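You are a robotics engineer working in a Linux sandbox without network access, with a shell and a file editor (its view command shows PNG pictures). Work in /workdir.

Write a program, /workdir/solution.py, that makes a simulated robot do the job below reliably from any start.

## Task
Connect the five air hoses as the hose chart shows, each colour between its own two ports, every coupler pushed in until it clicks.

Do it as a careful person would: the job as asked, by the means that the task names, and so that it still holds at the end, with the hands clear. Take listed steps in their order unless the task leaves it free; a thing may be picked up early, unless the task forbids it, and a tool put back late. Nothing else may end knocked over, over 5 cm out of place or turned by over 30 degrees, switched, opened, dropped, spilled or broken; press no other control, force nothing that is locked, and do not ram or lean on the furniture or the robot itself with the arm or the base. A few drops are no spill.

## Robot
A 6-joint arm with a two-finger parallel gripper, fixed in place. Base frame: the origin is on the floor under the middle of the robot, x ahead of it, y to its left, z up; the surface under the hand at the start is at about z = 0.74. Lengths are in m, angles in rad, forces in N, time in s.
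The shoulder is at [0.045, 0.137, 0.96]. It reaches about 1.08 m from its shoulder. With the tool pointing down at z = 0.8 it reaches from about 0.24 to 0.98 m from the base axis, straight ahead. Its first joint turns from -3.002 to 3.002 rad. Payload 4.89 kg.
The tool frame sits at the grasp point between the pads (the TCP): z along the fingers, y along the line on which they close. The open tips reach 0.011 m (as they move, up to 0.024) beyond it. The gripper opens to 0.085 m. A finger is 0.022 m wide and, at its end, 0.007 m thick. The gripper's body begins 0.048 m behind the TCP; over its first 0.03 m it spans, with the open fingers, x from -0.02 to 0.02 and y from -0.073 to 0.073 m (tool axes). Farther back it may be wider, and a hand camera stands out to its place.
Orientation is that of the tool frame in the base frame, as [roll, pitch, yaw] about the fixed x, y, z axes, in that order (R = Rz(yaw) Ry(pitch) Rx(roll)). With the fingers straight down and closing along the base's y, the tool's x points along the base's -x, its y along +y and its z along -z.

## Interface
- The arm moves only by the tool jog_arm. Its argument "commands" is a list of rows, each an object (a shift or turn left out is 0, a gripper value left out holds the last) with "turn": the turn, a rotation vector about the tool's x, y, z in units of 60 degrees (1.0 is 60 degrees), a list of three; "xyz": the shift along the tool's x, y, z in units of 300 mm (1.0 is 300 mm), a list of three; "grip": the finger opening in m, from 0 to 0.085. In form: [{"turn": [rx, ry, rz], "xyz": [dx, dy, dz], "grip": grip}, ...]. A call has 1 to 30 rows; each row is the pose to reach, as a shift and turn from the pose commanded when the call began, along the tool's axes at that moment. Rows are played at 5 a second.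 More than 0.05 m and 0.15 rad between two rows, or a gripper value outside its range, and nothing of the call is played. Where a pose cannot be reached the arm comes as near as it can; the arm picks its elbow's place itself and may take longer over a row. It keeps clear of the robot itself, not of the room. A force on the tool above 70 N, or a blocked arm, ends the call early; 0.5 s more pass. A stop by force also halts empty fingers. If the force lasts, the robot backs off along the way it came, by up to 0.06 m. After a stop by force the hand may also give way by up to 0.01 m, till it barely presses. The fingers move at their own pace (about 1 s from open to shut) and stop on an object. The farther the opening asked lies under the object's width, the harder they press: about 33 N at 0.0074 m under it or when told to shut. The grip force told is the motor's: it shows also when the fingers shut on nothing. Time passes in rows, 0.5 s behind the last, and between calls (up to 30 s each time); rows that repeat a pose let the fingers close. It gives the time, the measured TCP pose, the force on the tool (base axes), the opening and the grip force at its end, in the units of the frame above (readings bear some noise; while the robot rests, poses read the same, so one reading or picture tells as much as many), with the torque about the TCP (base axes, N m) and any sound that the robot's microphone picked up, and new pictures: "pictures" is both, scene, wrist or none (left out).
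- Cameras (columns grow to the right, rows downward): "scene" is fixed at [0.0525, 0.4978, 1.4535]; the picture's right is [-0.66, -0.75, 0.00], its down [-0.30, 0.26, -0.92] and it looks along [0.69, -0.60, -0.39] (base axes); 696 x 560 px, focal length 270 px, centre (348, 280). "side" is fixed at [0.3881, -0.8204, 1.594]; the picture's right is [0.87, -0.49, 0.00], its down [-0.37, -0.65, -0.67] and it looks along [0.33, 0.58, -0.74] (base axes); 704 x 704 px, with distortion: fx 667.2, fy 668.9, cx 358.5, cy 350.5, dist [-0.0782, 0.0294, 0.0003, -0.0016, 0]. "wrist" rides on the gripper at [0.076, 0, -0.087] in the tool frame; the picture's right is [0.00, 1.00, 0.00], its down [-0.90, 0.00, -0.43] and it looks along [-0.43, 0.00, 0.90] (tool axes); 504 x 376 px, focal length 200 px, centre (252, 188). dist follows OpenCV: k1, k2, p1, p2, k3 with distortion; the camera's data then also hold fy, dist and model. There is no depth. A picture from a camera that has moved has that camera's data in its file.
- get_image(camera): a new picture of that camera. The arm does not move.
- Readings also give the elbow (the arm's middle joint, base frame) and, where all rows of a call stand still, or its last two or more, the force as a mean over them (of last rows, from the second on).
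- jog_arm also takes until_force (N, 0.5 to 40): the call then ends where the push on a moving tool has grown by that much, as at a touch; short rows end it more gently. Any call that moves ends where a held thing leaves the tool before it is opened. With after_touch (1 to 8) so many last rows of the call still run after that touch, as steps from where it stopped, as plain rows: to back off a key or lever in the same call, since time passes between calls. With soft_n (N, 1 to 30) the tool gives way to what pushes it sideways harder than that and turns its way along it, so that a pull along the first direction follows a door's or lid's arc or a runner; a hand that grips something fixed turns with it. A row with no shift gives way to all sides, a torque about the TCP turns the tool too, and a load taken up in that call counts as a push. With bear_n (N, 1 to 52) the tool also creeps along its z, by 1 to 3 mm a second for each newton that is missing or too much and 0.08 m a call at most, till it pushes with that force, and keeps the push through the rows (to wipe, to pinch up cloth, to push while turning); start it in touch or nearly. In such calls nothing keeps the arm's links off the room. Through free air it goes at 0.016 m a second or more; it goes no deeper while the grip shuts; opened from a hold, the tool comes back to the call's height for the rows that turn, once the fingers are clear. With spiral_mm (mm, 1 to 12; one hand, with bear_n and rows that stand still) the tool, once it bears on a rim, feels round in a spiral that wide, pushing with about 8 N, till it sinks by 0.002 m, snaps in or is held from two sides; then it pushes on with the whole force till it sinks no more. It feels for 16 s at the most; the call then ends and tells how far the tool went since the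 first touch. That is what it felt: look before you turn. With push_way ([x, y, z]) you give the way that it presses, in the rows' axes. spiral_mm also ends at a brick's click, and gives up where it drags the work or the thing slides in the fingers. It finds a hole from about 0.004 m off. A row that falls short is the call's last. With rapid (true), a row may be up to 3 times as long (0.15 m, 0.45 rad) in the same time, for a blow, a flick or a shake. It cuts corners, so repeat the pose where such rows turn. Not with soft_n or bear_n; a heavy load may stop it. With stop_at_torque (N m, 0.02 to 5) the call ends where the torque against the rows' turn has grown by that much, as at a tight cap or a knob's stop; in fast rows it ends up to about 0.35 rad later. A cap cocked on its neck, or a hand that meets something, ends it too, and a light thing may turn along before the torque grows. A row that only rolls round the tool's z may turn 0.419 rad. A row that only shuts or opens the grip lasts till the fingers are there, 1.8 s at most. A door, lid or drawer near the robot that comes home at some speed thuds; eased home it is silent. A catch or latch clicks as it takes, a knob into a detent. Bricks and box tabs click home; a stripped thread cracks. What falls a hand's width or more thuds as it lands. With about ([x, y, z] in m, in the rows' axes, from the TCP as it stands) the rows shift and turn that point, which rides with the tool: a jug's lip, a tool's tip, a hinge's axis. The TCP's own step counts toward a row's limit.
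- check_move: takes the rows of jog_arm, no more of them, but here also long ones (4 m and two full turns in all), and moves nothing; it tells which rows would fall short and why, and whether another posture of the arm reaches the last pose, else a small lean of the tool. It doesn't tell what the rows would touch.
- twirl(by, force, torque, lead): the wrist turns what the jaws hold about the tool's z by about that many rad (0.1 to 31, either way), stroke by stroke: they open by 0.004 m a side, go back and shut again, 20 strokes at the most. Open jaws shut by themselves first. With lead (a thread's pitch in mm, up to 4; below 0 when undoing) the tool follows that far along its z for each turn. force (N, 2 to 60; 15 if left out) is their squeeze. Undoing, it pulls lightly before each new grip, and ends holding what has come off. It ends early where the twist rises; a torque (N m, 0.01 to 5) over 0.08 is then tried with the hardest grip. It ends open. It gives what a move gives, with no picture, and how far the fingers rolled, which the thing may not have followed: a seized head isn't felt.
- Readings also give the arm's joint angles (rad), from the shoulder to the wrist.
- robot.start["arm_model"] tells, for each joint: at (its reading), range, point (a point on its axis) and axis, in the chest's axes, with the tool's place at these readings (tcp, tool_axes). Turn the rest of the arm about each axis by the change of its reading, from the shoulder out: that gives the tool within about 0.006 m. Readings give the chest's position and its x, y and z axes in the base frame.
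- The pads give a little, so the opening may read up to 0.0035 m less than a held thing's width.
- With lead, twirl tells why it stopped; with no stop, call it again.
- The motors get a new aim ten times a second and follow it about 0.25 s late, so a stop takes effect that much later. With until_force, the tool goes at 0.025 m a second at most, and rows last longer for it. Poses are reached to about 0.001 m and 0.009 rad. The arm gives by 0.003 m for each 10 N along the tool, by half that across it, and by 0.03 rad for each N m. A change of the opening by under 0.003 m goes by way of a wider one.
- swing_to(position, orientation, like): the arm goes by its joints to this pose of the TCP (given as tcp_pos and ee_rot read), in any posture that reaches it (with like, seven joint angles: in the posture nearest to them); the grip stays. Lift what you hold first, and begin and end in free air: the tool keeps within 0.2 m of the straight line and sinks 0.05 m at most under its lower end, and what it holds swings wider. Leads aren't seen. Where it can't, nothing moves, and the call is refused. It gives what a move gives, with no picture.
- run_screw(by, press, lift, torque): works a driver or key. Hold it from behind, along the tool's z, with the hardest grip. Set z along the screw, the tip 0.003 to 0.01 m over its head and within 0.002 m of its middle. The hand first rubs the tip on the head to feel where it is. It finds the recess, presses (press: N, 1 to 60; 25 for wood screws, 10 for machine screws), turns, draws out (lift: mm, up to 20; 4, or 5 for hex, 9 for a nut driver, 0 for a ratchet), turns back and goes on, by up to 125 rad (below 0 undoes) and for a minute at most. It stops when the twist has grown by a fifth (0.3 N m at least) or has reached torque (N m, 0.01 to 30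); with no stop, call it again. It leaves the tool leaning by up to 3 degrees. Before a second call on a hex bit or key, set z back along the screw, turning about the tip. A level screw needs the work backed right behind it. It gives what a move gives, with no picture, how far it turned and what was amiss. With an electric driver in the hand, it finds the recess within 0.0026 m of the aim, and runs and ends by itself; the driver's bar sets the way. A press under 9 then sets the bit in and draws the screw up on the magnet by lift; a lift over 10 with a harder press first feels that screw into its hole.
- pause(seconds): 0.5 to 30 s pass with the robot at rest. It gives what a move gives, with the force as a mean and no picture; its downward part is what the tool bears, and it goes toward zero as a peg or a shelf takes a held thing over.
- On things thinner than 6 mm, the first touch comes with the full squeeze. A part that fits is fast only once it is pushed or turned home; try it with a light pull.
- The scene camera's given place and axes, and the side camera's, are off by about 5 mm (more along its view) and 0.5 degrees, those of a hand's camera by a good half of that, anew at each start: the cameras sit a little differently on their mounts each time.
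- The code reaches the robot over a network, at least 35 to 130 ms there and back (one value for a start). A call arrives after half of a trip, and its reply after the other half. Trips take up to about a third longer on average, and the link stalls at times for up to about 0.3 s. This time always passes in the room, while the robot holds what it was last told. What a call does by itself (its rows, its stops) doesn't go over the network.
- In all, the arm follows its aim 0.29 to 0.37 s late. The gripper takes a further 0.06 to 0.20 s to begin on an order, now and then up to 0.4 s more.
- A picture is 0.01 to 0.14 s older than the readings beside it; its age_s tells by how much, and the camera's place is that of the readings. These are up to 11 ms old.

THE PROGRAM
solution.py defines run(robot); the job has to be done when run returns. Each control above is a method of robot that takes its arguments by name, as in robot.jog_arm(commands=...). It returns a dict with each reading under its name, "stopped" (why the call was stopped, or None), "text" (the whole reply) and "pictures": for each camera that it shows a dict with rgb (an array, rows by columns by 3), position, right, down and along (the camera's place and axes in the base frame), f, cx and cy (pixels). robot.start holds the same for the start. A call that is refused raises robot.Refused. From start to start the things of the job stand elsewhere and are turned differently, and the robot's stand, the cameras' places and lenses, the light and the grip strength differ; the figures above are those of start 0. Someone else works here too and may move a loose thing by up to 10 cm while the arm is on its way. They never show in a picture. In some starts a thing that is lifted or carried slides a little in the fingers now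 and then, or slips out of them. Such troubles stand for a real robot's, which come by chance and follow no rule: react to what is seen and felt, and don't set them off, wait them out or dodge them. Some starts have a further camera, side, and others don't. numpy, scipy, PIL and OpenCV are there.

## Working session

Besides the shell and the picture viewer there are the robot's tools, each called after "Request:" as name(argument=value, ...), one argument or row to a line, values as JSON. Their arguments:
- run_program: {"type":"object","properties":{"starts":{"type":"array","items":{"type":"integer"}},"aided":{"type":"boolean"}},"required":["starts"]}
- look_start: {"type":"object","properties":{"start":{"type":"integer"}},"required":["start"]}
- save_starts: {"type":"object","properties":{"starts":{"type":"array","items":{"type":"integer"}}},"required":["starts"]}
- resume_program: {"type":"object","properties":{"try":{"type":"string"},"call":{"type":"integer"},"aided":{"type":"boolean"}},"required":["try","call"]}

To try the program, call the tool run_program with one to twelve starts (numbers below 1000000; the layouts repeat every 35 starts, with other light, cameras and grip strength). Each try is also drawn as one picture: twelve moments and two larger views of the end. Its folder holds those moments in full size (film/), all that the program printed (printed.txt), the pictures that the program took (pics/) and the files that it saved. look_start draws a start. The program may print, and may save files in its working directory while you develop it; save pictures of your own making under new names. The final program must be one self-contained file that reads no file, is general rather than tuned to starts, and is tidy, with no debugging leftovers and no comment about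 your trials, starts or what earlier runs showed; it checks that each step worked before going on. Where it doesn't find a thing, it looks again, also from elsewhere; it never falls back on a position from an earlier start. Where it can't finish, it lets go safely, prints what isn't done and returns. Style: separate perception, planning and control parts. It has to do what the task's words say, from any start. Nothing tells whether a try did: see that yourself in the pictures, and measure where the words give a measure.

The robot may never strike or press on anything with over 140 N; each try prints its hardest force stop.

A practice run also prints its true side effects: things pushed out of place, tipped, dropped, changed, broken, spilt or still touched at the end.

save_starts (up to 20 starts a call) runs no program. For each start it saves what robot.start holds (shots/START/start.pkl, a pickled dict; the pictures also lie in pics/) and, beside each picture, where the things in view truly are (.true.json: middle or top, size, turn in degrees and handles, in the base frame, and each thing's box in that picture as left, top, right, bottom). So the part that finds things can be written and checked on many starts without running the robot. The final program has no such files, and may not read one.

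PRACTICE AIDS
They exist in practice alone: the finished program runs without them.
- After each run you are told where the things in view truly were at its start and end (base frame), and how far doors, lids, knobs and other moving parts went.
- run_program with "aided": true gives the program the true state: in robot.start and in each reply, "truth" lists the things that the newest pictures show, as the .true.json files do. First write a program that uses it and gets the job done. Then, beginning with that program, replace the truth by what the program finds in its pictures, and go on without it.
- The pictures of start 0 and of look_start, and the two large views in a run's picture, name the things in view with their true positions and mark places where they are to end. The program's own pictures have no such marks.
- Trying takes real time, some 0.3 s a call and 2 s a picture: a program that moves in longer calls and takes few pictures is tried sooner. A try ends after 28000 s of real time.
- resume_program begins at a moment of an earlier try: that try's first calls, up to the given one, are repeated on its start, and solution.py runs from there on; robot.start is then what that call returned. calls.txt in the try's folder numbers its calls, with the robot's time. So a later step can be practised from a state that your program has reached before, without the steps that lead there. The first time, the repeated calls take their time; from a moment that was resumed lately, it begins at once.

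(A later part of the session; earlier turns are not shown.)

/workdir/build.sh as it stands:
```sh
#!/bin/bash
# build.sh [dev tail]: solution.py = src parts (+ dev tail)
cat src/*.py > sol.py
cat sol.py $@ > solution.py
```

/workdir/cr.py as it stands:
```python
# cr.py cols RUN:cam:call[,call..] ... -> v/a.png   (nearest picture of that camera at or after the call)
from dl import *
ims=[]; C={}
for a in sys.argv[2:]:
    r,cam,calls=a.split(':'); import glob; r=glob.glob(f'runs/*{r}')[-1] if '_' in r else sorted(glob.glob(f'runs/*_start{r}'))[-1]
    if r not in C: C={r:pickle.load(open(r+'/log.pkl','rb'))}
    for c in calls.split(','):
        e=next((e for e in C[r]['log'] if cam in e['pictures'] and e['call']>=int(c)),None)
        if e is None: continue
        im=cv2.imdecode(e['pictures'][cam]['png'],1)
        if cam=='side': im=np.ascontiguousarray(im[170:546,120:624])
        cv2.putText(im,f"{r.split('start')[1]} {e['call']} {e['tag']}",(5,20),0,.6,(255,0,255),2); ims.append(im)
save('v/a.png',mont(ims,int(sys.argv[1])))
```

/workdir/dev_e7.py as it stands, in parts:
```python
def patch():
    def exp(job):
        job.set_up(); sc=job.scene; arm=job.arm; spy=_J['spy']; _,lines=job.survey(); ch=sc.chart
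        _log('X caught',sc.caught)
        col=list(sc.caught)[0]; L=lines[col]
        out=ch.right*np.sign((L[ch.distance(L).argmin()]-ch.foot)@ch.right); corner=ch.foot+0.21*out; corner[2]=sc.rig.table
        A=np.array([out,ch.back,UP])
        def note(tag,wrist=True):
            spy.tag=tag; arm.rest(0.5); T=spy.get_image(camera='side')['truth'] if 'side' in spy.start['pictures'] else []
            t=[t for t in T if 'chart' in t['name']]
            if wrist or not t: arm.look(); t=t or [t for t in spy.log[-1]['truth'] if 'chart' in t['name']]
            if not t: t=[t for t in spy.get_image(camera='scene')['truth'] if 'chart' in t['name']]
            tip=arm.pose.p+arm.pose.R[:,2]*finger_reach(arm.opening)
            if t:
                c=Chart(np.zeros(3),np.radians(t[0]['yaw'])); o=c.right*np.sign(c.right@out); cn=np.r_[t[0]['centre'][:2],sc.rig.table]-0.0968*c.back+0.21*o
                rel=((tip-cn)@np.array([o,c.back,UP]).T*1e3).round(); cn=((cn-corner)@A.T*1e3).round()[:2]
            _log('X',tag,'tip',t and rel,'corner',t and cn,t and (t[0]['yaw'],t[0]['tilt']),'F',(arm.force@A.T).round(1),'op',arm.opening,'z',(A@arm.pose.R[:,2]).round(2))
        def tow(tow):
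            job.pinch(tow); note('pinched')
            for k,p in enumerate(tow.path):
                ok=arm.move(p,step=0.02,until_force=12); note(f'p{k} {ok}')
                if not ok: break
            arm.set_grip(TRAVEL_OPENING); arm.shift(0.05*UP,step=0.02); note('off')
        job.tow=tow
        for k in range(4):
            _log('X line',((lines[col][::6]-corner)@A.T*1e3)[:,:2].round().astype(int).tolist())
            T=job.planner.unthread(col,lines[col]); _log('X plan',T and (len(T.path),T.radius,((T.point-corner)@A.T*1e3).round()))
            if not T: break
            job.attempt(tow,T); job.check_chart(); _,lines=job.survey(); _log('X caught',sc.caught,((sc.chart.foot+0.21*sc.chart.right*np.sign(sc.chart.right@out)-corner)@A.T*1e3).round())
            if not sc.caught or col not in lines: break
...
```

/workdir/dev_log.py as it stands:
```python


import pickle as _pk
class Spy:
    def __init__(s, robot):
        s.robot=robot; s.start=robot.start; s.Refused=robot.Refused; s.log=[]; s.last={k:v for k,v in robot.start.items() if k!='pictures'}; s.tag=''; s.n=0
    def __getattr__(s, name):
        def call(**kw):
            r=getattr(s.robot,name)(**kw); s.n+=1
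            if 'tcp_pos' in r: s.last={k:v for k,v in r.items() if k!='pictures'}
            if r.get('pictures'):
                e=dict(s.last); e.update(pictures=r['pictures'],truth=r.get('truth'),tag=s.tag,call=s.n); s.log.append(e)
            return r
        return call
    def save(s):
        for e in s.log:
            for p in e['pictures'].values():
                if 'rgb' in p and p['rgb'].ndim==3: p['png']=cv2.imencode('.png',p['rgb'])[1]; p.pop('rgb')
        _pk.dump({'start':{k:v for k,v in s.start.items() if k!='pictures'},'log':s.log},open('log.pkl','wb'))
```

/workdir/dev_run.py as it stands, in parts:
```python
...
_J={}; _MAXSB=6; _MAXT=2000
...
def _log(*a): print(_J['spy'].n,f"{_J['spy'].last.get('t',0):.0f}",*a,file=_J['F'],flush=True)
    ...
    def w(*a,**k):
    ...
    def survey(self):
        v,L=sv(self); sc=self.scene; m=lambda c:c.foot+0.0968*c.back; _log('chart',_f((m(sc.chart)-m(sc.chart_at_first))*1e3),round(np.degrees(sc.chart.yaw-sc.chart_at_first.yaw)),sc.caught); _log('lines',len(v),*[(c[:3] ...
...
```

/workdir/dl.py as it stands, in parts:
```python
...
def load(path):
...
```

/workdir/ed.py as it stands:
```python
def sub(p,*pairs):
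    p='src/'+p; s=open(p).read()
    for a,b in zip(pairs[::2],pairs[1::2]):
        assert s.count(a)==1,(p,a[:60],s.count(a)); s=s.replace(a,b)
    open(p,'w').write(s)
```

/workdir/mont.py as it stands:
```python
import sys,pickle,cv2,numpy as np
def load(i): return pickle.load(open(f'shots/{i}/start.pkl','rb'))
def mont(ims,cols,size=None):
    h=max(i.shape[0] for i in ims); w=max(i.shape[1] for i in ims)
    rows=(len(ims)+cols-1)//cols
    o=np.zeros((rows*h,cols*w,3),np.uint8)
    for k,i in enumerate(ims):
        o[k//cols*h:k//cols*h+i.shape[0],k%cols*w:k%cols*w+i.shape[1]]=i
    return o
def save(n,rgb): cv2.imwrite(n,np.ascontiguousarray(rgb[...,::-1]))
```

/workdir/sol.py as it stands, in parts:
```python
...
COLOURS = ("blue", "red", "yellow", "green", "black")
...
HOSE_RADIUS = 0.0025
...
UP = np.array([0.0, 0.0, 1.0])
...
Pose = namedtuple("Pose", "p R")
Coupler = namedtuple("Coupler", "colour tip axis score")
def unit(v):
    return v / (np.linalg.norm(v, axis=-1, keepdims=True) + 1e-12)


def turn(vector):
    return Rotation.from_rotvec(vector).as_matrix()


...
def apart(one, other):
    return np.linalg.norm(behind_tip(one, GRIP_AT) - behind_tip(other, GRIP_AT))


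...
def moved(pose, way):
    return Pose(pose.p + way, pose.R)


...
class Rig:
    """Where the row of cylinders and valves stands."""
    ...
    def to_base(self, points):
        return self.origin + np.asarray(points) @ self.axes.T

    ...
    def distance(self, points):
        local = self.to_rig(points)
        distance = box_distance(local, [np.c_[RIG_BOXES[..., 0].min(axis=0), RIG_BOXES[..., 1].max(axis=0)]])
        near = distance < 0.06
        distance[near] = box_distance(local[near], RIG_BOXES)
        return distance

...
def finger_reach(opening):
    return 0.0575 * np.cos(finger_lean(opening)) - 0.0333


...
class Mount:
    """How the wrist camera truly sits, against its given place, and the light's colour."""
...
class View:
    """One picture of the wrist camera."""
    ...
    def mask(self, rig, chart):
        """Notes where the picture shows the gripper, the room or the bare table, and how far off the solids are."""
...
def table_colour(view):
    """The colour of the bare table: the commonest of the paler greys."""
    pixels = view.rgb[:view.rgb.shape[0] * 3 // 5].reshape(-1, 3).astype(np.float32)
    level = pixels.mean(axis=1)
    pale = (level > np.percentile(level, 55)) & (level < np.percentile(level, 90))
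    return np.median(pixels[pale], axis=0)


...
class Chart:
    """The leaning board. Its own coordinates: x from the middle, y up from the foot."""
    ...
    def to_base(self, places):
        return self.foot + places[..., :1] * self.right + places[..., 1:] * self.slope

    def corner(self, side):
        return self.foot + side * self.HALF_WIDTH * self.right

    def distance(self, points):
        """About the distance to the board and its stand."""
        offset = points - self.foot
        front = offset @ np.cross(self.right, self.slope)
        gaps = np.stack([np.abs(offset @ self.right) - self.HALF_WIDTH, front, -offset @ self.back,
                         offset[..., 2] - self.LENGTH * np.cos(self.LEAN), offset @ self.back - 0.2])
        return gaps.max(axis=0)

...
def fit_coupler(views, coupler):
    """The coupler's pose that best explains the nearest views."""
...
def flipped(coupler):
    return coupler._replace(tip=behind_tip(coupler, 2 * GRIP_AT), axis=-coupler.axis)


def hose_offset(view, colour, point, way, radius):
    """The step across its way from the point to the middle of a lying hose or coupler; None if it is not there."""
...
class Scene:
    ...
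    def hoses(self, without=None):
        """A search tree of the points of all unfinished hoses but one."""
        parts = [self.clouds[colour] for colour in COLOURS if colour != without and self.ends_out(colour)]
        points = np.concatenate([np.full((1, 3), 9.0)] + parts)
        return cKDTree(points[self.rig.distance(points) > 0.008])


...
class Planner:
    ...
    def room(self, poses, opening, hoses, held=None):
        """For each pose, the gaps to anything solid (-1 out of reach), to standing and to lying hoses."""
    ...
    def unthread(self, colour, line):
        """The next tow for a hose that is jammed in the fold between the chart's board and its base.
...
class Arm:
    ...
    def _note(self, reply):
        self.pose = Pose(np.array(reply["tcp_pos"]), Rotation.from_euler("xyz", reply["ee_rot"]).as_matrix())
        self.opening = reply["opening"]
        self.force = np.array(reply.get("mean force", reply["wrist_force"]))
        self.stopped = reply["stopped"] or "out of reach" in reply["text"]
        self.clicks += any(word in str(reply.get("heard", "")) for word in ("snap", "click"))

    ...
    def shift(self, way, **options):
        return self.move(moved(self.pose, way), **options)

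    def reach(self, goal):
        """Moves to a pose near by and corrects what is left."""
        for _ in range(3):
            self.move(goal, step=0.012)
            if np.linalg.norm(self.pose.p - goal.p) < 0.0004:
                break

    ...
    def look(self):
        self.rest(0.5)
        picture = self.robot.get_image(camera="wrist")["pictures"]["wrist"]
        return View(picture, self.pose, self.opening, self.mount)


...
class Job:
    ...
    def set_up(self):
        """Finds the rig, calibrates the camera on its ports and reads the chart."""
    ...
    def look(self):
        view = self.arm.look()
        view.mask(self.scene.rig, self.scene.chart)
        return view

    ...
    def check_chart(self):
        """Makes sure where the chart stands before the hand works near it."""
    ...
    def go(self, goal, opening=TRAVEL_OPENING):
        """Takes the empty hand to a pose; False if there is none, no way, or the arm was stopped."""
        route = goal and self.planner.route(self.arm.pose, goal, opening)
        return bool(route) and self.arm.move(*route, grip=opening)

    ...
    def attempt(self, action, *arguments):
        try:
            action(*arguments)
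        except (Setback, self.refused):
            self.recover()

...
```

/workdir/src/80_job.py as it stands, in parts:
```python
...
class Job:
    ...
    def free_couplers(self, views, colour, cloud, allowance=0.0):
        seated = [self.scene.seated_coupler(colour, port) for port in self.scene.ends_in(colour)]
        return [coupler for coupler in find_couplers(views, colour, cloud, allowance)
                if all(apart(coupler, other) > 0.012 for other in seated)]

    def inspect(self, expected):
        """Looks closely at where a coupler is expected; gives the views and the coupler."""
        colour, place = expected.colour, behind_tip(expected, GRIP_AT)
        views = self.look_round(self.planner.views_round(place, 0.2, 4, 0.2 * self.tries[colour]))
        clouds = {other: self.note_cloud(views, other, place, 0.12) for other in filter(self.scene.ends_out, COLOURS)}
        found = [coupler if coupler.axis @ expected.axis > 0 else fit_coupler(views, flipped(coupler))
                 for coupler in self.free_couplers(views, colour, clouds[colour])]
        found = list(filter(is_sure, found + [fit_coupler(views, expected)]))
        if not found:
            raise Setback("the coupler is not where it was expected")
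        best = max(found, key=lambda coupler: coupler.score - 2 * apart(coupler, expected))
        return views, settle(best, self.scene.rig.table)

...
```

```bash
cd /workdir; cat src/30_hose.py src/28_trace.py
```

```text
VOXEL = 0.0025


def hose_cloud(views, colour, rig, chart, middle, reach):
    """The points within reach of the middle that show the colour from nearly every side."""
    if len(views) < 3:
        return np.zeros((0, 3))
    heights = rig.table + VOXEL * np.arange(1, min(100, reach / VOXEL + 20))
    cells = []
    for view in views:
        lit = (view.maps[colour] * (view.plain if colour == "black" else view.known) > 0.6).astype(np.uint8)
        lit -= cv2.morphologyEx(lit, cv2.MORPH_OPEN, np.ones((31, 31), np.uint8))
        pixels = np.argwhere(lit)[:, ::-1]
        pixels = pixels[np.linalg.norm(np.cross(unit(view.rays(pixels)), middle - view.camera.p), axis=1) < reach]
        pixels = pixels[::1 + len(pixels) // 1500]
        points = view.on_level(pixels[:, None], heights[heights < view.camera.p[2] - 0.06, None])
        points = rig.to_rig(points[np.linalg.norm(points - middle, axis=-1) < reach])
        cells.append((np.round(points / VOXEL).astype(np.int64) + 512) @ [1 << 20, 1 << 10, 1])
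    cells = np.unique(np.concatenate(cells))
    points = rig.to_base(VOXEL * ((cells[:, None] >> [20, 10, 0] & 1023) - 512))
    tally = np.zeros((len(points), 3), np.float32)
    for view in views:
        pixels = view.project(points)
        shown = view.shows(points, pixels) * sample(view.known, pixels)
        hit = shown * ramp(sample(view.maps[colour], pixels), 0.1, 0.7)
        tally += np.stack([hit, shown - hit, hit * sample(view.plain, pixels)], axis=1)
        hopeful = tally[:, 1] < 0.25 * len(views)
        points, tally = points[hopeful], tally[hopeful]
    hits, misses, plain_hits = tally.T
    points = points[(hits > 2.4) & (misses < 0.25 * hits) & ((plain_hits > 1.5) | (colour != "black"))]
    points = points[(rig.distance(points) > 0.002) & ((chart.distance(points) > 0.015) | (points[:, 2] < rig.table + 0.016))]
    return points[cKDTree(points).query_ball_point(points, 0.006, return_length=True) > 3]


# The stretches of a coupler and its hose: from, to, radius, whether of brass.
COUPLER_PARTS = ((0.0, 0.0015, 0.0022, True), (0.0015, NIPPLE_END, NIPPLE_RADIUS, True),
                 (NIPPLE_END, BODY_FLAT_END, 0.0078, False), (BODY_FLAT_END, BODY_END, 0.0064, False),
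                 (BODY_END, NUT_END, NUT_RADIUS, True), (NUT_END, 0.06, HOSE_RADIUS, False))


class Patch:
    """The pixels of a view round a place, to compare with a drawn coupler."""

    def __init__(self, view, colour, middle, reach, count):
        self.eye, self.colour = view.camera.p, colour
        self.pixel_size = max(view.depth(middle), 0.03) / view.f
        radius = reach / self.pixel_size
        step = max(1.0, radius * np.sqrt(np.pi / count))
        offsets = np.stack(np.meshgrid(*[np.arange(-radius, radius, step)] * 2), axis=-1)
        pixels = np.round(view.project(middle) + offsets[np.linalg.norm(offsets, axis=-1) < radius])
        shown = view.shows(middle, pixels) > 0.9
        pixels, self.share = pixels[shown], shown.mean()
        self.blur = 0.8 * step * self.pixel_size + 0.0002
        self.rays = unit(view.rays(pixels))
        self.body, self.brass = sample(view.maps[colour], pixels), sample(view.maps["yellow"], pixels)
        others = [sample(view.maps[other], pixels) for other in COLOURS if other not in (colour, "yellow", "black")]
        self.weight = 1 - 0.8 * np.max(others, axis=0)
        self.doubt = (1 - sample(view.plain, pixels)) * (colour == "black")

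    def draw(self, tips, axes):
        """For each coupler: how far each pixel shows its colour, shows brass, and lies near it."""
        offset = self.eye - tips
        cos = axes @ self.rays.T
        sin = np.sqrt(np.maximum(1 - cos ** 2, 0.01))
        aside = np.abs(np.cross(offset, axes) @ self.rays.T) / sin
        back = (cos * (offset @ self.rays.T) - np.sum(offset * axes, axis=1, keepdims=True)) / sin ** 2
        body, brass, nearest = 0.0, 0.0, np.inf
        for start, end, radius, is_brass in COUPLER_PARTS:
            bulge = np.sqrt(np.maximum(radius ** 2 - aside ** 2, 0)) * np.abs(cos)
            gap = np.maximum(aside - radius, np.maximum(start - back, back - end) * sin - bulge)
            cover = np.clip(0.5 - gap / (2 * self.blur), 0, 1)
            room = 1 - body - brass
            cover = np.where(cos < 0, np.minimum(cover, room), cover)
            kept = 1 - np.maximum(cover - room, 0) / (body + brass + 1e-9)
            body, brass = body * kept + cover * (not is_brass), brass * kept + cover * is_brass
            nearest = np.minimum(nearest, gap) if end <= NUT_END else nearest
        return body, brass, ramp(nearest, 0.0045 + self.blur, 0.002 + self.blur)

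    def compare(self, tips, axes):
        """By coupler, channel and pixel: the errors, and what they would be on a bare table."""
        body, brass, near = self.draw(tips, axes)
        if self.colour == "yellow":
            drawn, errors = [body + brass], [body + brass - self.body]
        else:
            drawn = [body, 1.5 * brass]
            errors = [(body - self.body) * np.where(body < self.body, 1 - self.doubt, 1), 1.5 * (brass - self.brass)]
        return np.stack(errors, axis=1) * (near * self.weight)[:, None], np.stack(drawn, axis=1) * self.weight


def patches_at(views, colour, middle, reach, count, most=5):
    patches = [Patch(view, colour, middle, reach, count) for view in views if view.depth(middle) > 0.04]
    return sorted((patch for patch in patches if patch.share > 0.35), key=lambda patch: patch.pixel_size)[:most]


def likeness(patches, tips, axes):
    """For each coupler: 1 for a perfect match, 0 for no better than a bare table."""
    error, bare = sum(np.sum(np.square(patch.compare(tips, axes)), axis=-1) for patch in patches)
    return np.mean(1 - (error + 2) / (bare + 2), axis=1)


def is_sure(coupler, allowance=0.0):
    """Yellow is judged without the contrast of its brass ends, so it has to match better."""
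    return coupler.score + allowance > (0.87 if coupler.colour == "yellow" else 0.6)


def fit_coupler(views, coupler):
    """The coupler's pose that best explains the nearest views."""
    middle = behind_tip(coupler, GRIP_AT)
    patches = patches_at(views, coupler.colour, middle, 0.032, 3000)
    if len(patches) < 2:
        return coupler._replace(score=0.0)
    sides = np.array([across(coupler.axis), np.cross(coupler.axis, across(coupler.axis))])

    def pose(x):
        axis = unit(coupler.axis + x[:, 3:] @ sides / 0.02)
        return middle + x[:, :3] + GRIP_AT * axis, axis

    def errors(x):
        return np.concatenate([patch.compare(*pose(x))[0].reshape(len(x), -1) for patch in patches], axis=1)

    tips, axes = pose(descend(errors, np.zeros(5))[None])
    return Coupler(coupler.colour, tips[0], axes[0], likeness(patches, tips, axes)[0])


def match(view, coupler):
    """How well one view shows the coupler where it is said to be; 0 if it is hidden."""
    patches = patches_at([view], coupler.colour, behind_tip(coupler, GRIP_AT), 0.032, 3000)
    return likeness(patches, coupler.tip[None], coupler.axis[None])[0] if patches else 0.0


def flipped(coupler):
    return coupler._replace(tip=behind_tip(coupler, 2 * GRIP_AT), axis=-coupler.axis)


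def hose_offset(view, colour, point, way, radius):
    """The step across its way from the point to the middle of a lying hose or coupler; None if it is not there."""
    offsets = np.linspace(-0.01, 0.01, 41)[:, None] * np.cross(UP, way)
    line = point + offsets[:, None] + np.linspace(-0.006, 0.006, 7)[:, None] * way

    def colour_at(*sides):
        strips = line + np.multiply.outer(sides, np.cross(UP, way))[:, None, None]
        return sample(view.maps[colour], view.project(strips)).mean(axis=(0, 2))

    flanks = radius + np.array([0.0005, 0.0015, 0.0025])
    ridge = colour_at(*np.linspace(0.001 - radius, radius - 0.001, 9)) - colour_at(*flanks, *-flanks)
    return offsets[ridge.argmax()] if ridge.max() > 0.25 else None


def seat_lift(views, coupler):
    """By how much a coupler that should be seated is seen to stand too high; inf if it is gone.

    The best view decides, as other hoses may hang in front of it.
    """
    lifts = np.arange(-0.003, 0.0121, 0.0005)
    tips, axes = coupler.tip + lifts[:, None] * UP, np.tile(coupler.axis, (len(lifts), 1))
    patches = patches_at(views, coupler.colour, behind_tip(coupler, GRIP_AT), 0.032, 3000, 3)
    if not patches:
        return 0.0
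    if all(np.average(patch.body, weights=patch.draw(tips, axes)[0][6] + 1e-9) < 0.25 for patch in patches):
        return np.inf
    scores = np.max([likeness([patch], tips, axes) for patch in patches], axis=0)
    return lifts[scores.argmax()] if scores.max() > 0.4 else 0.0


def settle(coupler, table):
    """The coupler laid exactly flat, if it seems to lie on the bare table."""
    middle = behind_tip(coupler, GRIP_AT)
    if middle[2] > table + BODY_RADIUS + 0.0013:
        return coupler
    axis = unit(coupler.axis * [1, 1, 0])
    return coupler._replace(tip=np.r_[middle[:2], table + BODY_RADIUS] + GRIP_AT * axis, axis=axis)


def descend(errors, x, rounds=12, probe=0.0003):
    """Gauss-Newton steps for a function that takes many parameter rows (in m) at once."""
    for _ in range(rounds):
        values = errors(x + np.r_[np.eye(len(x)), -np.eye(len(x)), np.zeros((1, len(x)))] * probe)
        slopes = (values[:len(x)] - values[len(x):-1]) / (2 * probe)
        step = -np.linalg.solve(slopes @ slopes.T + 1e4 * np.eye(len(x)), slopes @ values[-1])
        tries = x + np.array([0, 0.5, 1, 2, 4])[:, None] * step
        best = np.sum(errors(tries) ** 2, axis=1).argmin()
        x = tries[best]
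        if best == 0 or np.abs(step).max() < 2e-5:
            break
    return x


def find_couplers(views, colour, cloud, allowance, most=9):
    """The couplers at the thick places of a hose's cloud, the surest first."""
    index = np.arange(160) + 0.5
    rise, around = 1 - index / 80, index * 2.399963
    ways = np.c_[np.sqrt(1 - rise ** 2) * np.cos(around), np.sqrt(1 - rise ** 2) * np.sin(around), rise]
    axes = np.tile(ways, (3, 1))
    lengths = np.repeat(GRIP_AT + np.array([-0.005, 0, 0.005]), len(ways))[:, None]
    crowd = cKDTree(cloud).query_ball_point(cloud, 0.009, return_length=True)
    found = []
    while len(cloud) and crowd.max() > 30 and most:
        distance = np.linalg.norm(cloud - cloud[crowd.argmax()], axis=1)
        middle = cloud[distance < 0.016].mean(axis=0)
        crowd[distance < 0.024], most = 0, most - 1
        patches = patches_at(views, colour, middle, 0.034, 500)
        if len(patches) >= 2:
            scores = likeness(patches, middle + lengths * axes, axes)
            reverse = np.where(axes @ axes[scores.argmax()] < -0.5, scores, -np.inf)
            fits = [fit_coupler(views, Coupler(colour, middle + lengths[i] * axes[i], axes[i], 0.0))
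                    for i in (scores.argmax(), reverse.argmax())]
            best = max(fits, key=lambda fit: fit.score)
            if is_sure(best, allowance):
                found.append(best)
                crowd[np.linalg.norm(cloud - behind_tip(best, GRIP_AT), axis=1) < 0.03] = 0
    found.sort(key=lambda coupler: -coupler.score)
    return [coupler for i, coupler in enumerate(found) if all(apart(coupler, other) > 0.014 for other in found[:i])]


def fit_held(view, held):
    """Where the coupler sits between the pads (tool frame), starting from where it should."""
    R, middle = view.tool.R, behind_tip(held, GRIP_AT)
    patch = Patch(view, held.colour, view.tool.p + R @ middle, 0.04, 20000)
    sight = unit(middle - R.T @ (view.camera.p - view.tool.p))
    ways = np.array([np.cross(sight, [0, 1, 0]), [0, 1, 0], sight])
    sides = np.array([np.cross(held.axis, [0, 1, 0]), [0, 1, 0]])
    stiffness = np.array([100, 1000, 1000, 300, 1000])

    def pose(x):
        axis = unit(held.axis + x[:, 3:] @ sides / 0.02)
        return view.tool.p + (middle + x[:, :3] @ ways + GRIP_AT * axis) @ R.T, axis @ R.T

    def errors(x):
        return np.c_[patch.compare(*pose(x))[0].reshape(len(x), -1), x * stiffness]

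    starts = np.outer(np.arange(-0.012, 0.0121, 0.002), np.eye(5)[0])
    tips, axes = pose(descend(errors, starts[np.sum(errors(starts) ** 2, axis=1).argmin()])[None])
    return in_tool(view.tool, Coupler(held.colour, tips[0], axes[0], likeness([patch], tips, axes)[0]))


# How much of the red, green and blue light each hose takes away.
INKS = unit(np.array([(0.9, 0.58, 0.2), (0.35, 0.9, 0.9), (0.2, 0.38, 0.95), (0.9, 0.5, 0.8), (1.0, 1.0, 1.0)]))
HUES = unit(INKS[:-1] - INKS[:-1].mean(axis=1, keepdims=True))
CELL, LINE_STEP = 0.002, 0.005


def table_ink(views, grid):
    """By the median of the views: the share of the light that things on the table take away; inf if hidden."""
    inks = []
    for view in views:
        image, pixels = view.rgb.astype(np.float32) + 2, view.project(grid)
        bare = cv2.morphologyEx(cv2.blur(image, (3, 3)), cv2.MORPH_CLOSE, np.ones((17, 17), np.uint8))
        inks.append(np.where(sample(view.plain, pixels)[..., None] > 0.9, sample(1 - image / bare, pixels), np.inf))
    inks = np.sort(inks, axis=0)
    count = np.isfinite(inks).sum(axis=0, keepdims=True)
    middles = [np.take_along_axis(inks, index, axis=0)[0] for index in ((count - 1) // 2, count // 2)]
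    return np.where(count[0] > 1, np.mean(middles, axis=0), np.inf)


def lying_hoses(views, rig):
    """For each colour, the points of the table that its hose covers.

    Pieces are joined across hidden stretches as far as it takes to make up the hose's length.
    """
    (u_low, u_high), (v_low, v_high), _ = TABLE_TOP
    u, v = np.meshgrid(np.arange(u_low + 0.015, u_high - 0.015, CELL), np.arange(v_low + 0.015, v_high - 0.1, CELL))
    grid = rig.to_base(np.stack([u, v, np.full_like(u, HOSE_RADIUS)], axis=-1))
    ink, around = table_ink(views, grid), np.ones((3, 3), bool)
    gap = np.minimum(rig.distance(grid), box_distance(rig.to_rig(grid), [ROW]))
    not_bare = ndimage.binary_dilation(ink.max(axis=-1) > 0.15, around) & (gap > 0.003)
    ink[np.isinf(ink)] = 0
    kind, black = (ink @ HUES.T).argmax(axis=-1), (ink @ INKS.T).argmax(axis=-1) == COLOURS.index("black")
    kind[black] = COLOURS.index("black")
    kind[(ink.max(axis=-1) < np.where(black, 0.38, 0.24)) | (gap < np.where(black, 0.01, 0.006))] = -1
    covered = {}
    for i, colour in enumerate(COLOURS):
        core = (kind == i) & ~ndimage.binary_dilation((kind >= 0) & (kind != i), iterations=2)
        pieces = ndimage.label(ndimage.binary_dilation(core, around, 5, kind == i), around)[0]
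        area = np.bincount(pieces[core], minlength=pieces.max() + 1) * CELL ** 2
        choices = []
        for least, reach, through in ((1e-4, 25, not_bare), (1e-4, 90, not_bare), (2e-5, 60, not_bare), (1e-4, 60, None)):
            hose = (pieces > 0) & (area[pieces] > least)
            groups = ndimage.label(ndimage.binary_dilation(hose, around, reach, through), around)[0]
            choices.append(grid[hose & (groups == np.bincount(groups[hose], minlength=1).argmax())])
        covered[colour] = min(choices, key=lambda points: max(abs(shortfall(colour, centre_line(points))), 0.025))
    return covered


def centre_line(points):
    """The line from end to end through a hose's points, or None if they are too few."""
    if len(points) < 100:
        return None
    tree = cKDTree(points)
    nodes = np.array([points[near].mean(axis=0) for near in tree.query_ball_point(points[::3], 0.008)])
    gaps = np.linalg.norm(nodes[:, None] - nodes, axis=-1) + 1e-6
    links, end = gaps * np.sqrt(1 + gaps / 0.01), 0
    for _ in range(2):
        far, before = csgraph.dijkstra(links, indices=end, return_predecessors=True)
        end = far.argmax()
    path = [end]
    while before[path[-1]] >= 0:
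        path.append(before[path[-1]])
    run = np.r_[0, np.cumsum(np.linalg.norm(np.diff(nodes[path], axis=0), axis=1))]
    line = np.array([np.interp(np.arange(0, run[-1], LINE_STEP), run, column) for column in nodes[path].T]).T
    return line if len(line) > 16 else None


def shortfall(colour, line):
    """By how much a traced line is shorter than the hose with its couplers."""
    return 1.0 if line is None else HOSE_LENGTH[colour] + 0.082 - LINE_STEP * len(line)


def begins_with_coupler(line, points):
    girth = cKDTree(points).query_ball_point(line, 0.012, return_length=True)
    return girth[4] > 1.15 * np.median(girth)


def end_coupler(colour, line, table):
    """About where the coupler lies at which the line begins."""
    axis = unit(line[1] - line[7])
    tip = line[1] + axis * (0.009 if colour == "yellow" else 0.013)
    return Coupler(colour, np.r_[tip[:2], table + BODY_RADIUS], axis, 1.0)
```

```bash
cd /workdir; python cr.py 3 185:wrist:776,779,783,787,790,800
```

```text
(no output)
```

View /workdir/v/a.png

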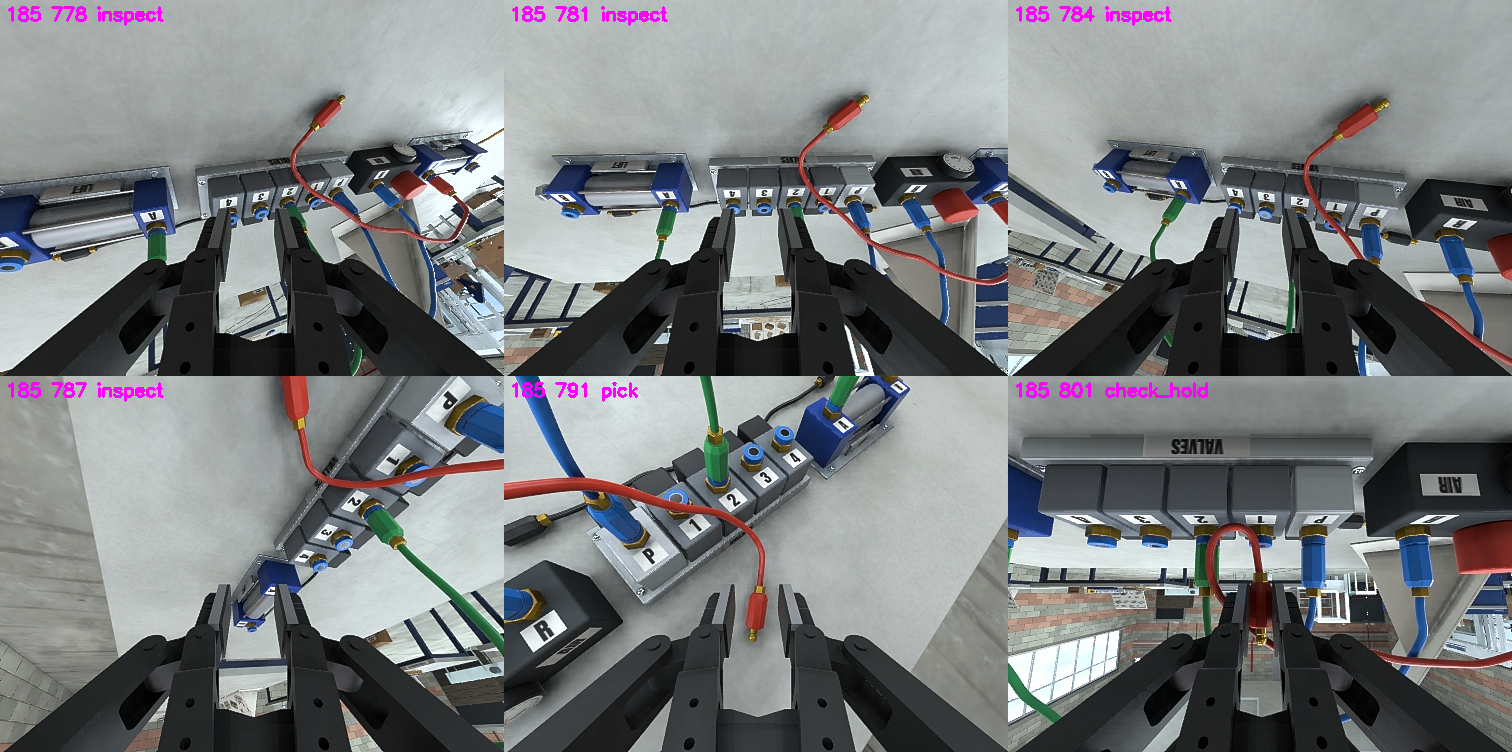

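```bash
cd /workdir; cat dl.py; cat > t33.py <<'EOF'
# right vs flipped fit score in inspect views
from dl import *
import glob,re,itertools
res={c:[] for c in COLOURS}
for r in sys.argv[1:]:
    D=pickle.load(open(r+'/log.pkl','rb')); o,y,sh,tw=pickle.load(open(r+'/cal.pkl','rb')); rig=Rig(o,y); chart=Chart(*pickle.load(open(r+'/chart.pkl','rb')))
    m=Mount(); m.shift,m.twist=sh,tw
    def V(e):
        p=dict(e['pictures']['wrist']); p['rgb']=cv2.imdecode(p['png'],1); return View(p,Pose(np.array(e['tcp_pos']),Rotation.from_euler('xyz',e['ee_rot']).as_matrix()),e['opening'],m)
    W=[e for e in D['log'] if 'wrist' in e['pictures']]; m.white=table_colour(V(W[0]))
    for l in open(r+'/log.txt'):
        g=re.search(r'^(\d+) \d+ inspect .*\] C\((\w+) \[(.*?)\] \[(.*?)\] ([\d.]+)\)\]',l)
        if not g: continue
        E=[e for e in W if e['tag']=='inspect' and int(g[1])-16<e['call']<=int(g[1])][-4:]; vs=[V(e) for e in E]
        for v in vs: v.mask(rig,chart)
        c=Coupler(g[2],rig.to_base(np.array(g[3].split(),float)/1e3),unit(rig.axes@np.array(g[4].split(),float)),0)
        a=fit_coupler(vs,c); b=fit_coupler(vs,flipped(a)); res[c.colour].append((round(a.score,2),round(a.score-b.score,2)))
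for c,v in res.items(): v=np.array(v); print(c,len(v),'score',np.percentile(v[:,0],[0,10,50]),'diff',np.sort(v[:,1])[:6],np.median(v[:,1]))
EOF
./build.sh; time python t33.py runs/022_start2*
```

```text
from sol import *
import pickle,time,os,sys
from mont import mont,save
def load(path):
    D=pickle.load(open(path+'/log.pkl','rb')); m=Mount(); V=[]
    for e in D['log']:
        if 'wrist' not in e['pictures']: continue
        p=e['pictures']['wrist']; p['rgb']=cv2.imdecode(p['png'],1)
        v=View(p,Pose(np.array(e['tcp_pos']),Rotation.from_euler('xyz',e['ee_rot']).as_matrix()),e['opening'],m); v.tag=e['tag']; v.truth=e.get('truth'); v.e=e; V.append(v)
    m.white=table_colour(V[0])
    if os.path.exists(path+'/cal.pkl'): o,y,m.shift,m.twist=pickle.load(open(path+'/cal.pkl','rb')); rig=Rig(o,y)
    else:
        rig=calibrate(V[2:7],find_rig(V[0]),m); pickle.dump((rig.origin,rig.yaw,m.shift,m.twist),open(path+'/cal.pkl','wb'))
    return D,V,rig,m
SURVEY=[f'runs/006_start{s}' for s in (4,10,12,14,24,27,29,30,32,34)]
def truth(V):
    T={}
    for v in V:
        for t in v.truth or []: T[t['name'],tuple(t['centre'])]=t
    return list(T.values())
def paint(v):
    o=np.full(v.rgb.shape,255.)
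    for k,c in dict(black=(0,0,0),navy=(120,0,160),blue=(0,120,255),red=(255,0,0),green=(0,200,0),yellow=(255,200,0)).items():
        a=v.maps[k][...,None]; o=o*(1-a)+a*np.array(c)
    return o.astype(np.uint8)
def true_couplers(T,col):
    H=[t for t in T if t['name']==col+' hose']; out=[]
    for t in T:
        if t['name']==col+' coupler' and H:
            c=np.array(t['centre']); e=min(H[0]['corners'],key=lambda e:np.linalg.norm(c-e)); a=unit(c-e)
            out.append(Coupler(col,c+a*0.0195,a,1))
    return out
import glob
def rundir(r): return sorted(glob.glob(f'runs/*{r}'))[-1] if '_' in r else sorted(glob.glob(f'runs/*_start{r}'))[-1]
def true_chart(T):
    for t in T or []:
        if 'chart' in t['name']: return t
blue 18 score [0.78  0.801 0.845] diff [0.22 0.22 0.23 0.23 0.24 0.25] 0.26
red 18 score [0.92  0.927 0.94 ] diff [0.25 0.25 0.26 0.26 0.26 0.26] 0.28500000000000003
yellow 18 score [0.97 0.97 0.97] diff [0.04 0.05 0.05 0.05 0.05 0.05] 0.06
green 18 score [0.91 0.92 0.93] diff [0.26 0.27 0.27 0.28 0.28 0.28] 0.29
black 18 score [0.74 0.77 0.8 ] diff [0.18 0.19 0.2  0.2  0.21 0.21] 0.225
real	2m34.343s
user	2m29.343s
sys	0m0.844s
```

```bash
cd /workdir; python - <<'EOF'
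from ed import sub
sub('80_job.py','''        found = [coupler if coupler.axis @ expected.axis > 0 else fit_coupler(views, flipped(coupler))
                 for coupler in self.free_couplers(views, colour, clouds[colour])]
        found = list(filter(is_sure, found + [fit_coupler(views, expected)]))
''','''        found = self.free_couplers(views, colour, clouds[colour]) + [fit_coupler(views, expected)]
        found = list(filter(is_sure, found + [fit_coupler(views, flipped(coupler)) for coupler in found]))
''','''        best = max(found, key=lambda coupler: coupler.score - 2 * apart(coupler, expected))
''','''        best = max(found, key=lambda one: one.score - 2 * apart(one, expected) + 0.008 * one.axis @ expected.axis)
''')
EOF
./build.sh
python cr.py 4 190:wrist:74,107,140,173 180:wrist:75,108,142,175 185:wrist:75,108,141,174
```

```text
(no output)
```

View /workdir/v/a.png

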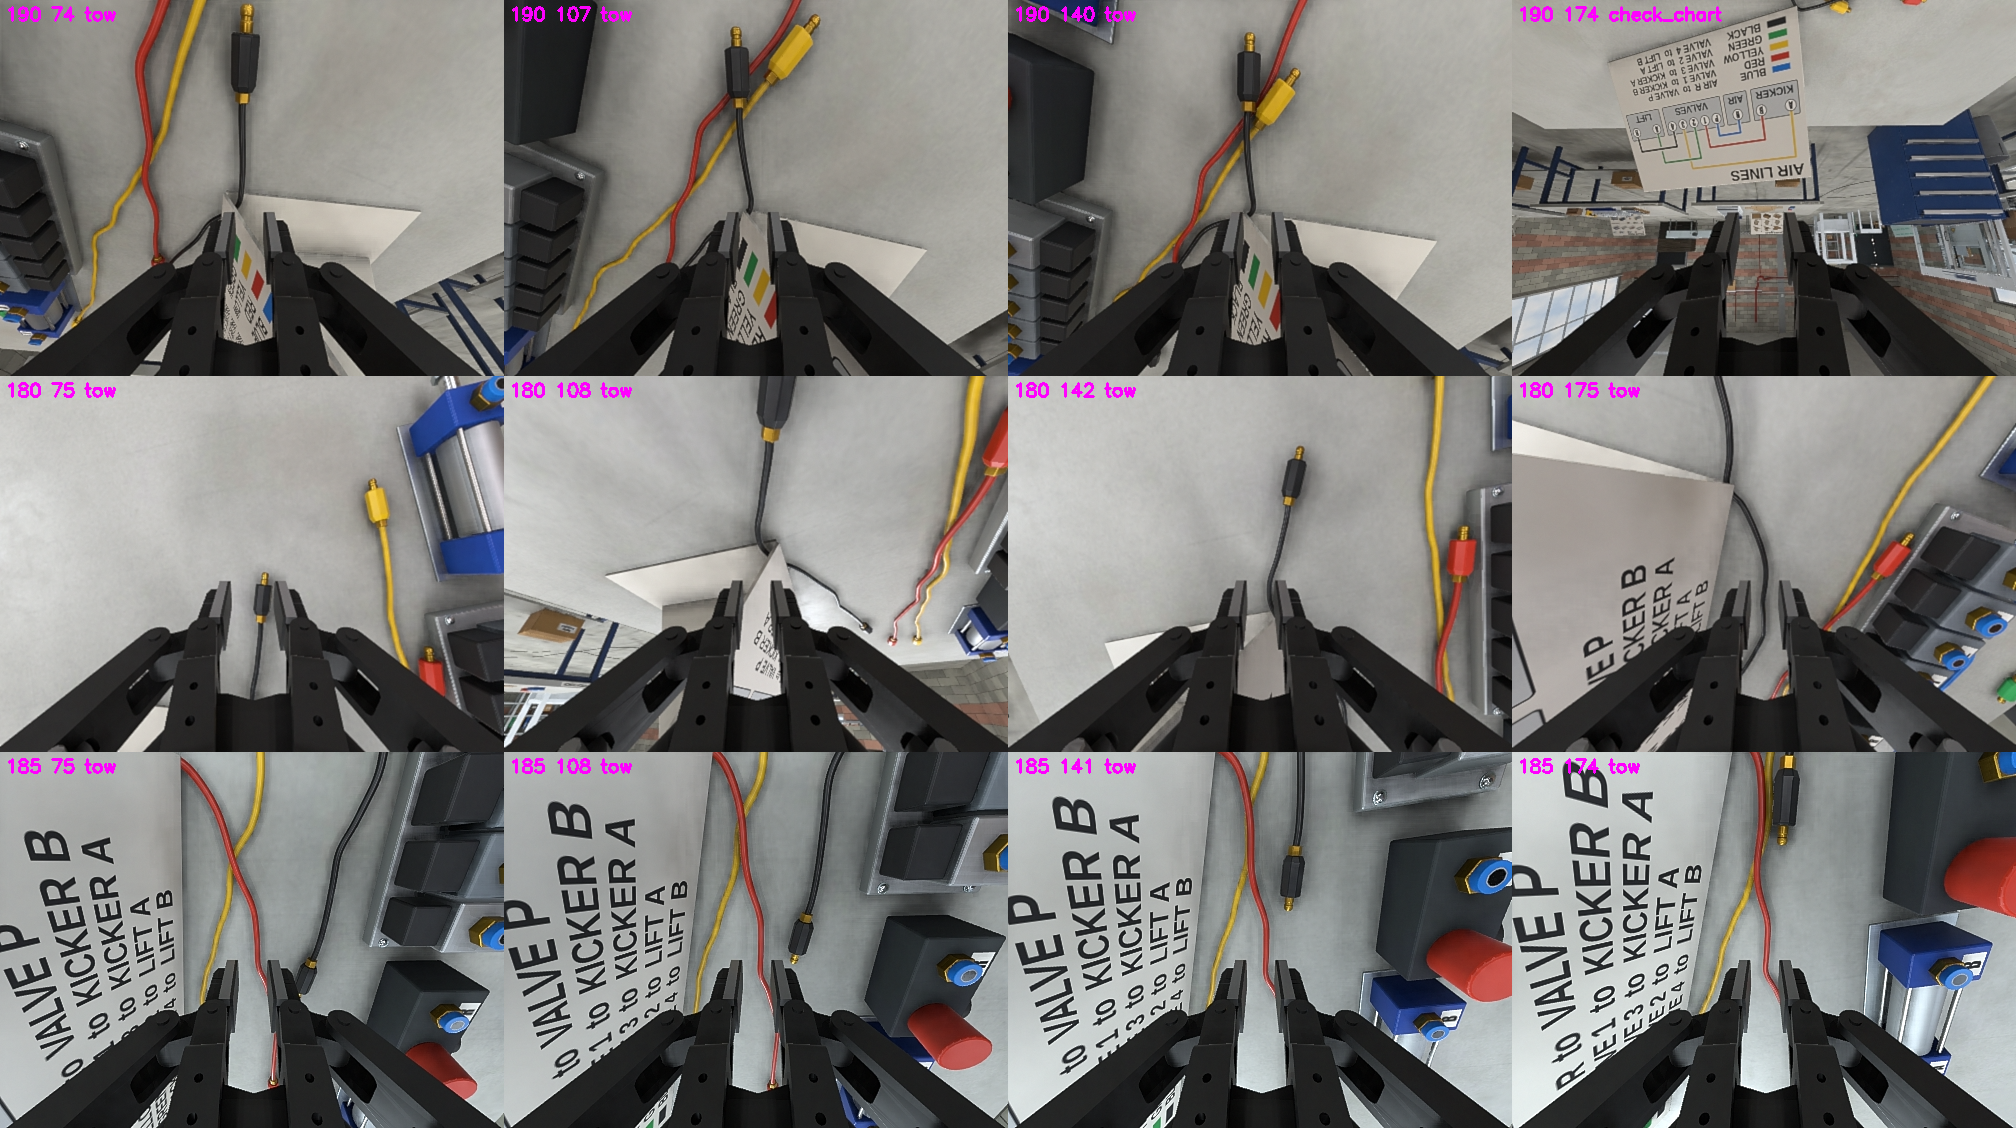

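```bash
cd /workdir; cat > dev_e8.py <<'EOF'
def patch():
    def exp(job):
        job.set_up(); sc=job.scene; arm=job.arm; spy=_J['spy']; _,lines=job.survey(); ch=sc.chart; P=job.planner
        col=list(sc.caught)[0]; L=lines[col]
        side=np.sign((L[ch.distance(L).argmin()]-ch.foot)@ch.right); out=side*ch.right; corner=ch.corner(side).copy(); corner[2]=sc.rig.table
        A=np.array([out,ch.back,UP])
        def note(tag):
            spy.tag=tag; arm.look(); T=spy.log[-1]['truth']; t=[t for t in T if 'chart' in t['name']]
            for cam in ('side','scene'):
                if cam in spy.start['pictures'] and (cam=='side' or not t): t=t or [t for t in spy.get_image(camera=cam)['truth'] if 'chart' in t['name']]
            tip=arm.pose.p+arm.pose.R[:,2]*finger_reach(arm.opening); cn=None
            if t:
                c=Chart(np.zeros(3),np.radians(t[0]['yaw'])); o=c.right*side; cn=np.r_[t[0]['centre'][:2],sc.rig.table]-0.0968*c.back+0.21*o; cn=((cn-corner)@A.T*1e3).round()[:2]
            cs=sorted([((np.array(t['centre'])-corner)@A.T*1e3).round()[:2].tolist() for t in T if t['name']==col+' coupler'])[-1:]
            _log('X',tag,'tip',((tip-corner)@A.T*1e3).round(),'corner',cn,t and t[0]['yaw'],'cpl',cs,'F',(arm.force@A.T).round(1),'op',arm.opening,str(arm.stopped or '')[:40])
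        def line():
            l=max(lines[col],lines[col][::-1],key=lambda w:w[0]@out); c=sc.chart; xy=(l-c.corner(side))@np.array([side*c.right,c.back]).T
            _log('X line',(xy[(xy[:,0]>-0.07)][::4]*1e3).round().astype(int).tolist()); return l,xy[:,0],xy[:,1]
        l,x,y=line()
        if y[np.argmax(x<0.025)]>0.028:
            T=P.unthread(col,l)
            if T and len(T.path)==3:
                job.attempt(job.tow,T); job.check_chart(); _,lines=job.survey(); l,x,y=line()
        for rnd in range(2):
            i=np.argmax(x<0.027); pt=l[i].copy(); pt[2]=sc.rig.table+2*HOSE_RADIUS
            def pose(op,on,pitch,sign,roll=0.22):
                R=np.array([sign*ch.back,np.cross(-UP,sign*ch.back),-UP]).T
                R=turn(pitch*np.cross(ch.back,UP))@turn(roll*np.cross(UP,out))@R
                s=np.sign(R[:,1]@out); edge=np.array([-sign*0.009*(pitch>0),s*(op/2+0.0077),finger_reach(op)])
                return Pose(pt+on*out-R@edge,R)
            ops=np.arange(0,0.076,0.005); found=None
            for pitch,sign in product((0,0.15,0.3,0.45,0.6,0.75),(-1,1)):
                path=[pose(op,max(op-0.01,0),pitch,sign) for op in ops]
                g=P.room([path[0],moved(path[0],.05*UP)],0.0,sc.hoses(col))
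                if min(map(arm.kinematics.slack,path))>0 and g.solid.min()>0.0015: found=path; break
            _log('X plan',pitch,sign,found is not None,g.solid.round(4))
            if not found: break
            if not job.go(moved(path[0],0.05*UP),0.0): _log('X no way'); break
            off=hose_offset(job.look(),col,l[i],unit(l[i-2]-l[i+2]),HOSE_RADIUS); _log('X off',off)
            path=[moved(p,0 if off is None else off) for p in path]
            arm.reach(moved(path[0],0.008*UP)); arm.shift(-0.012*UP,step=0.002,until_force=3); note('touch')
            for k in range(0,15,5):
                p,R=arm.pose; d=p-path[k].p if k else (p-path[0].p)
                rows=[{'xyz':(R.T@(q.p-path[k].p)/0.3).tolist(),'grip':float(op)} for q,op in zip(path[k+1:k+6],ops[k+1:k+6])]
                arm._note(spy.jog_arm(commands=[{'grip':float(ops[k])}]*3+rows,bear_n=6,push_way=(R.T@-UP).tolist())); note(f'open{k}')
            arm.shift(0.05*UP-0.01*ch.back,step=0.02); note('off'); job.check_chart(); _,lines=job.survey(); _log('X caught',sc.caught)
            if col not in lines: break
            l,x,y=line()
            if not sc.caught: break
    Job.run=exp
EOF
./build.sh dev_log.py dev_run.py dev_e8.py; python -c "import solution"
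```

```text
(no output)
```

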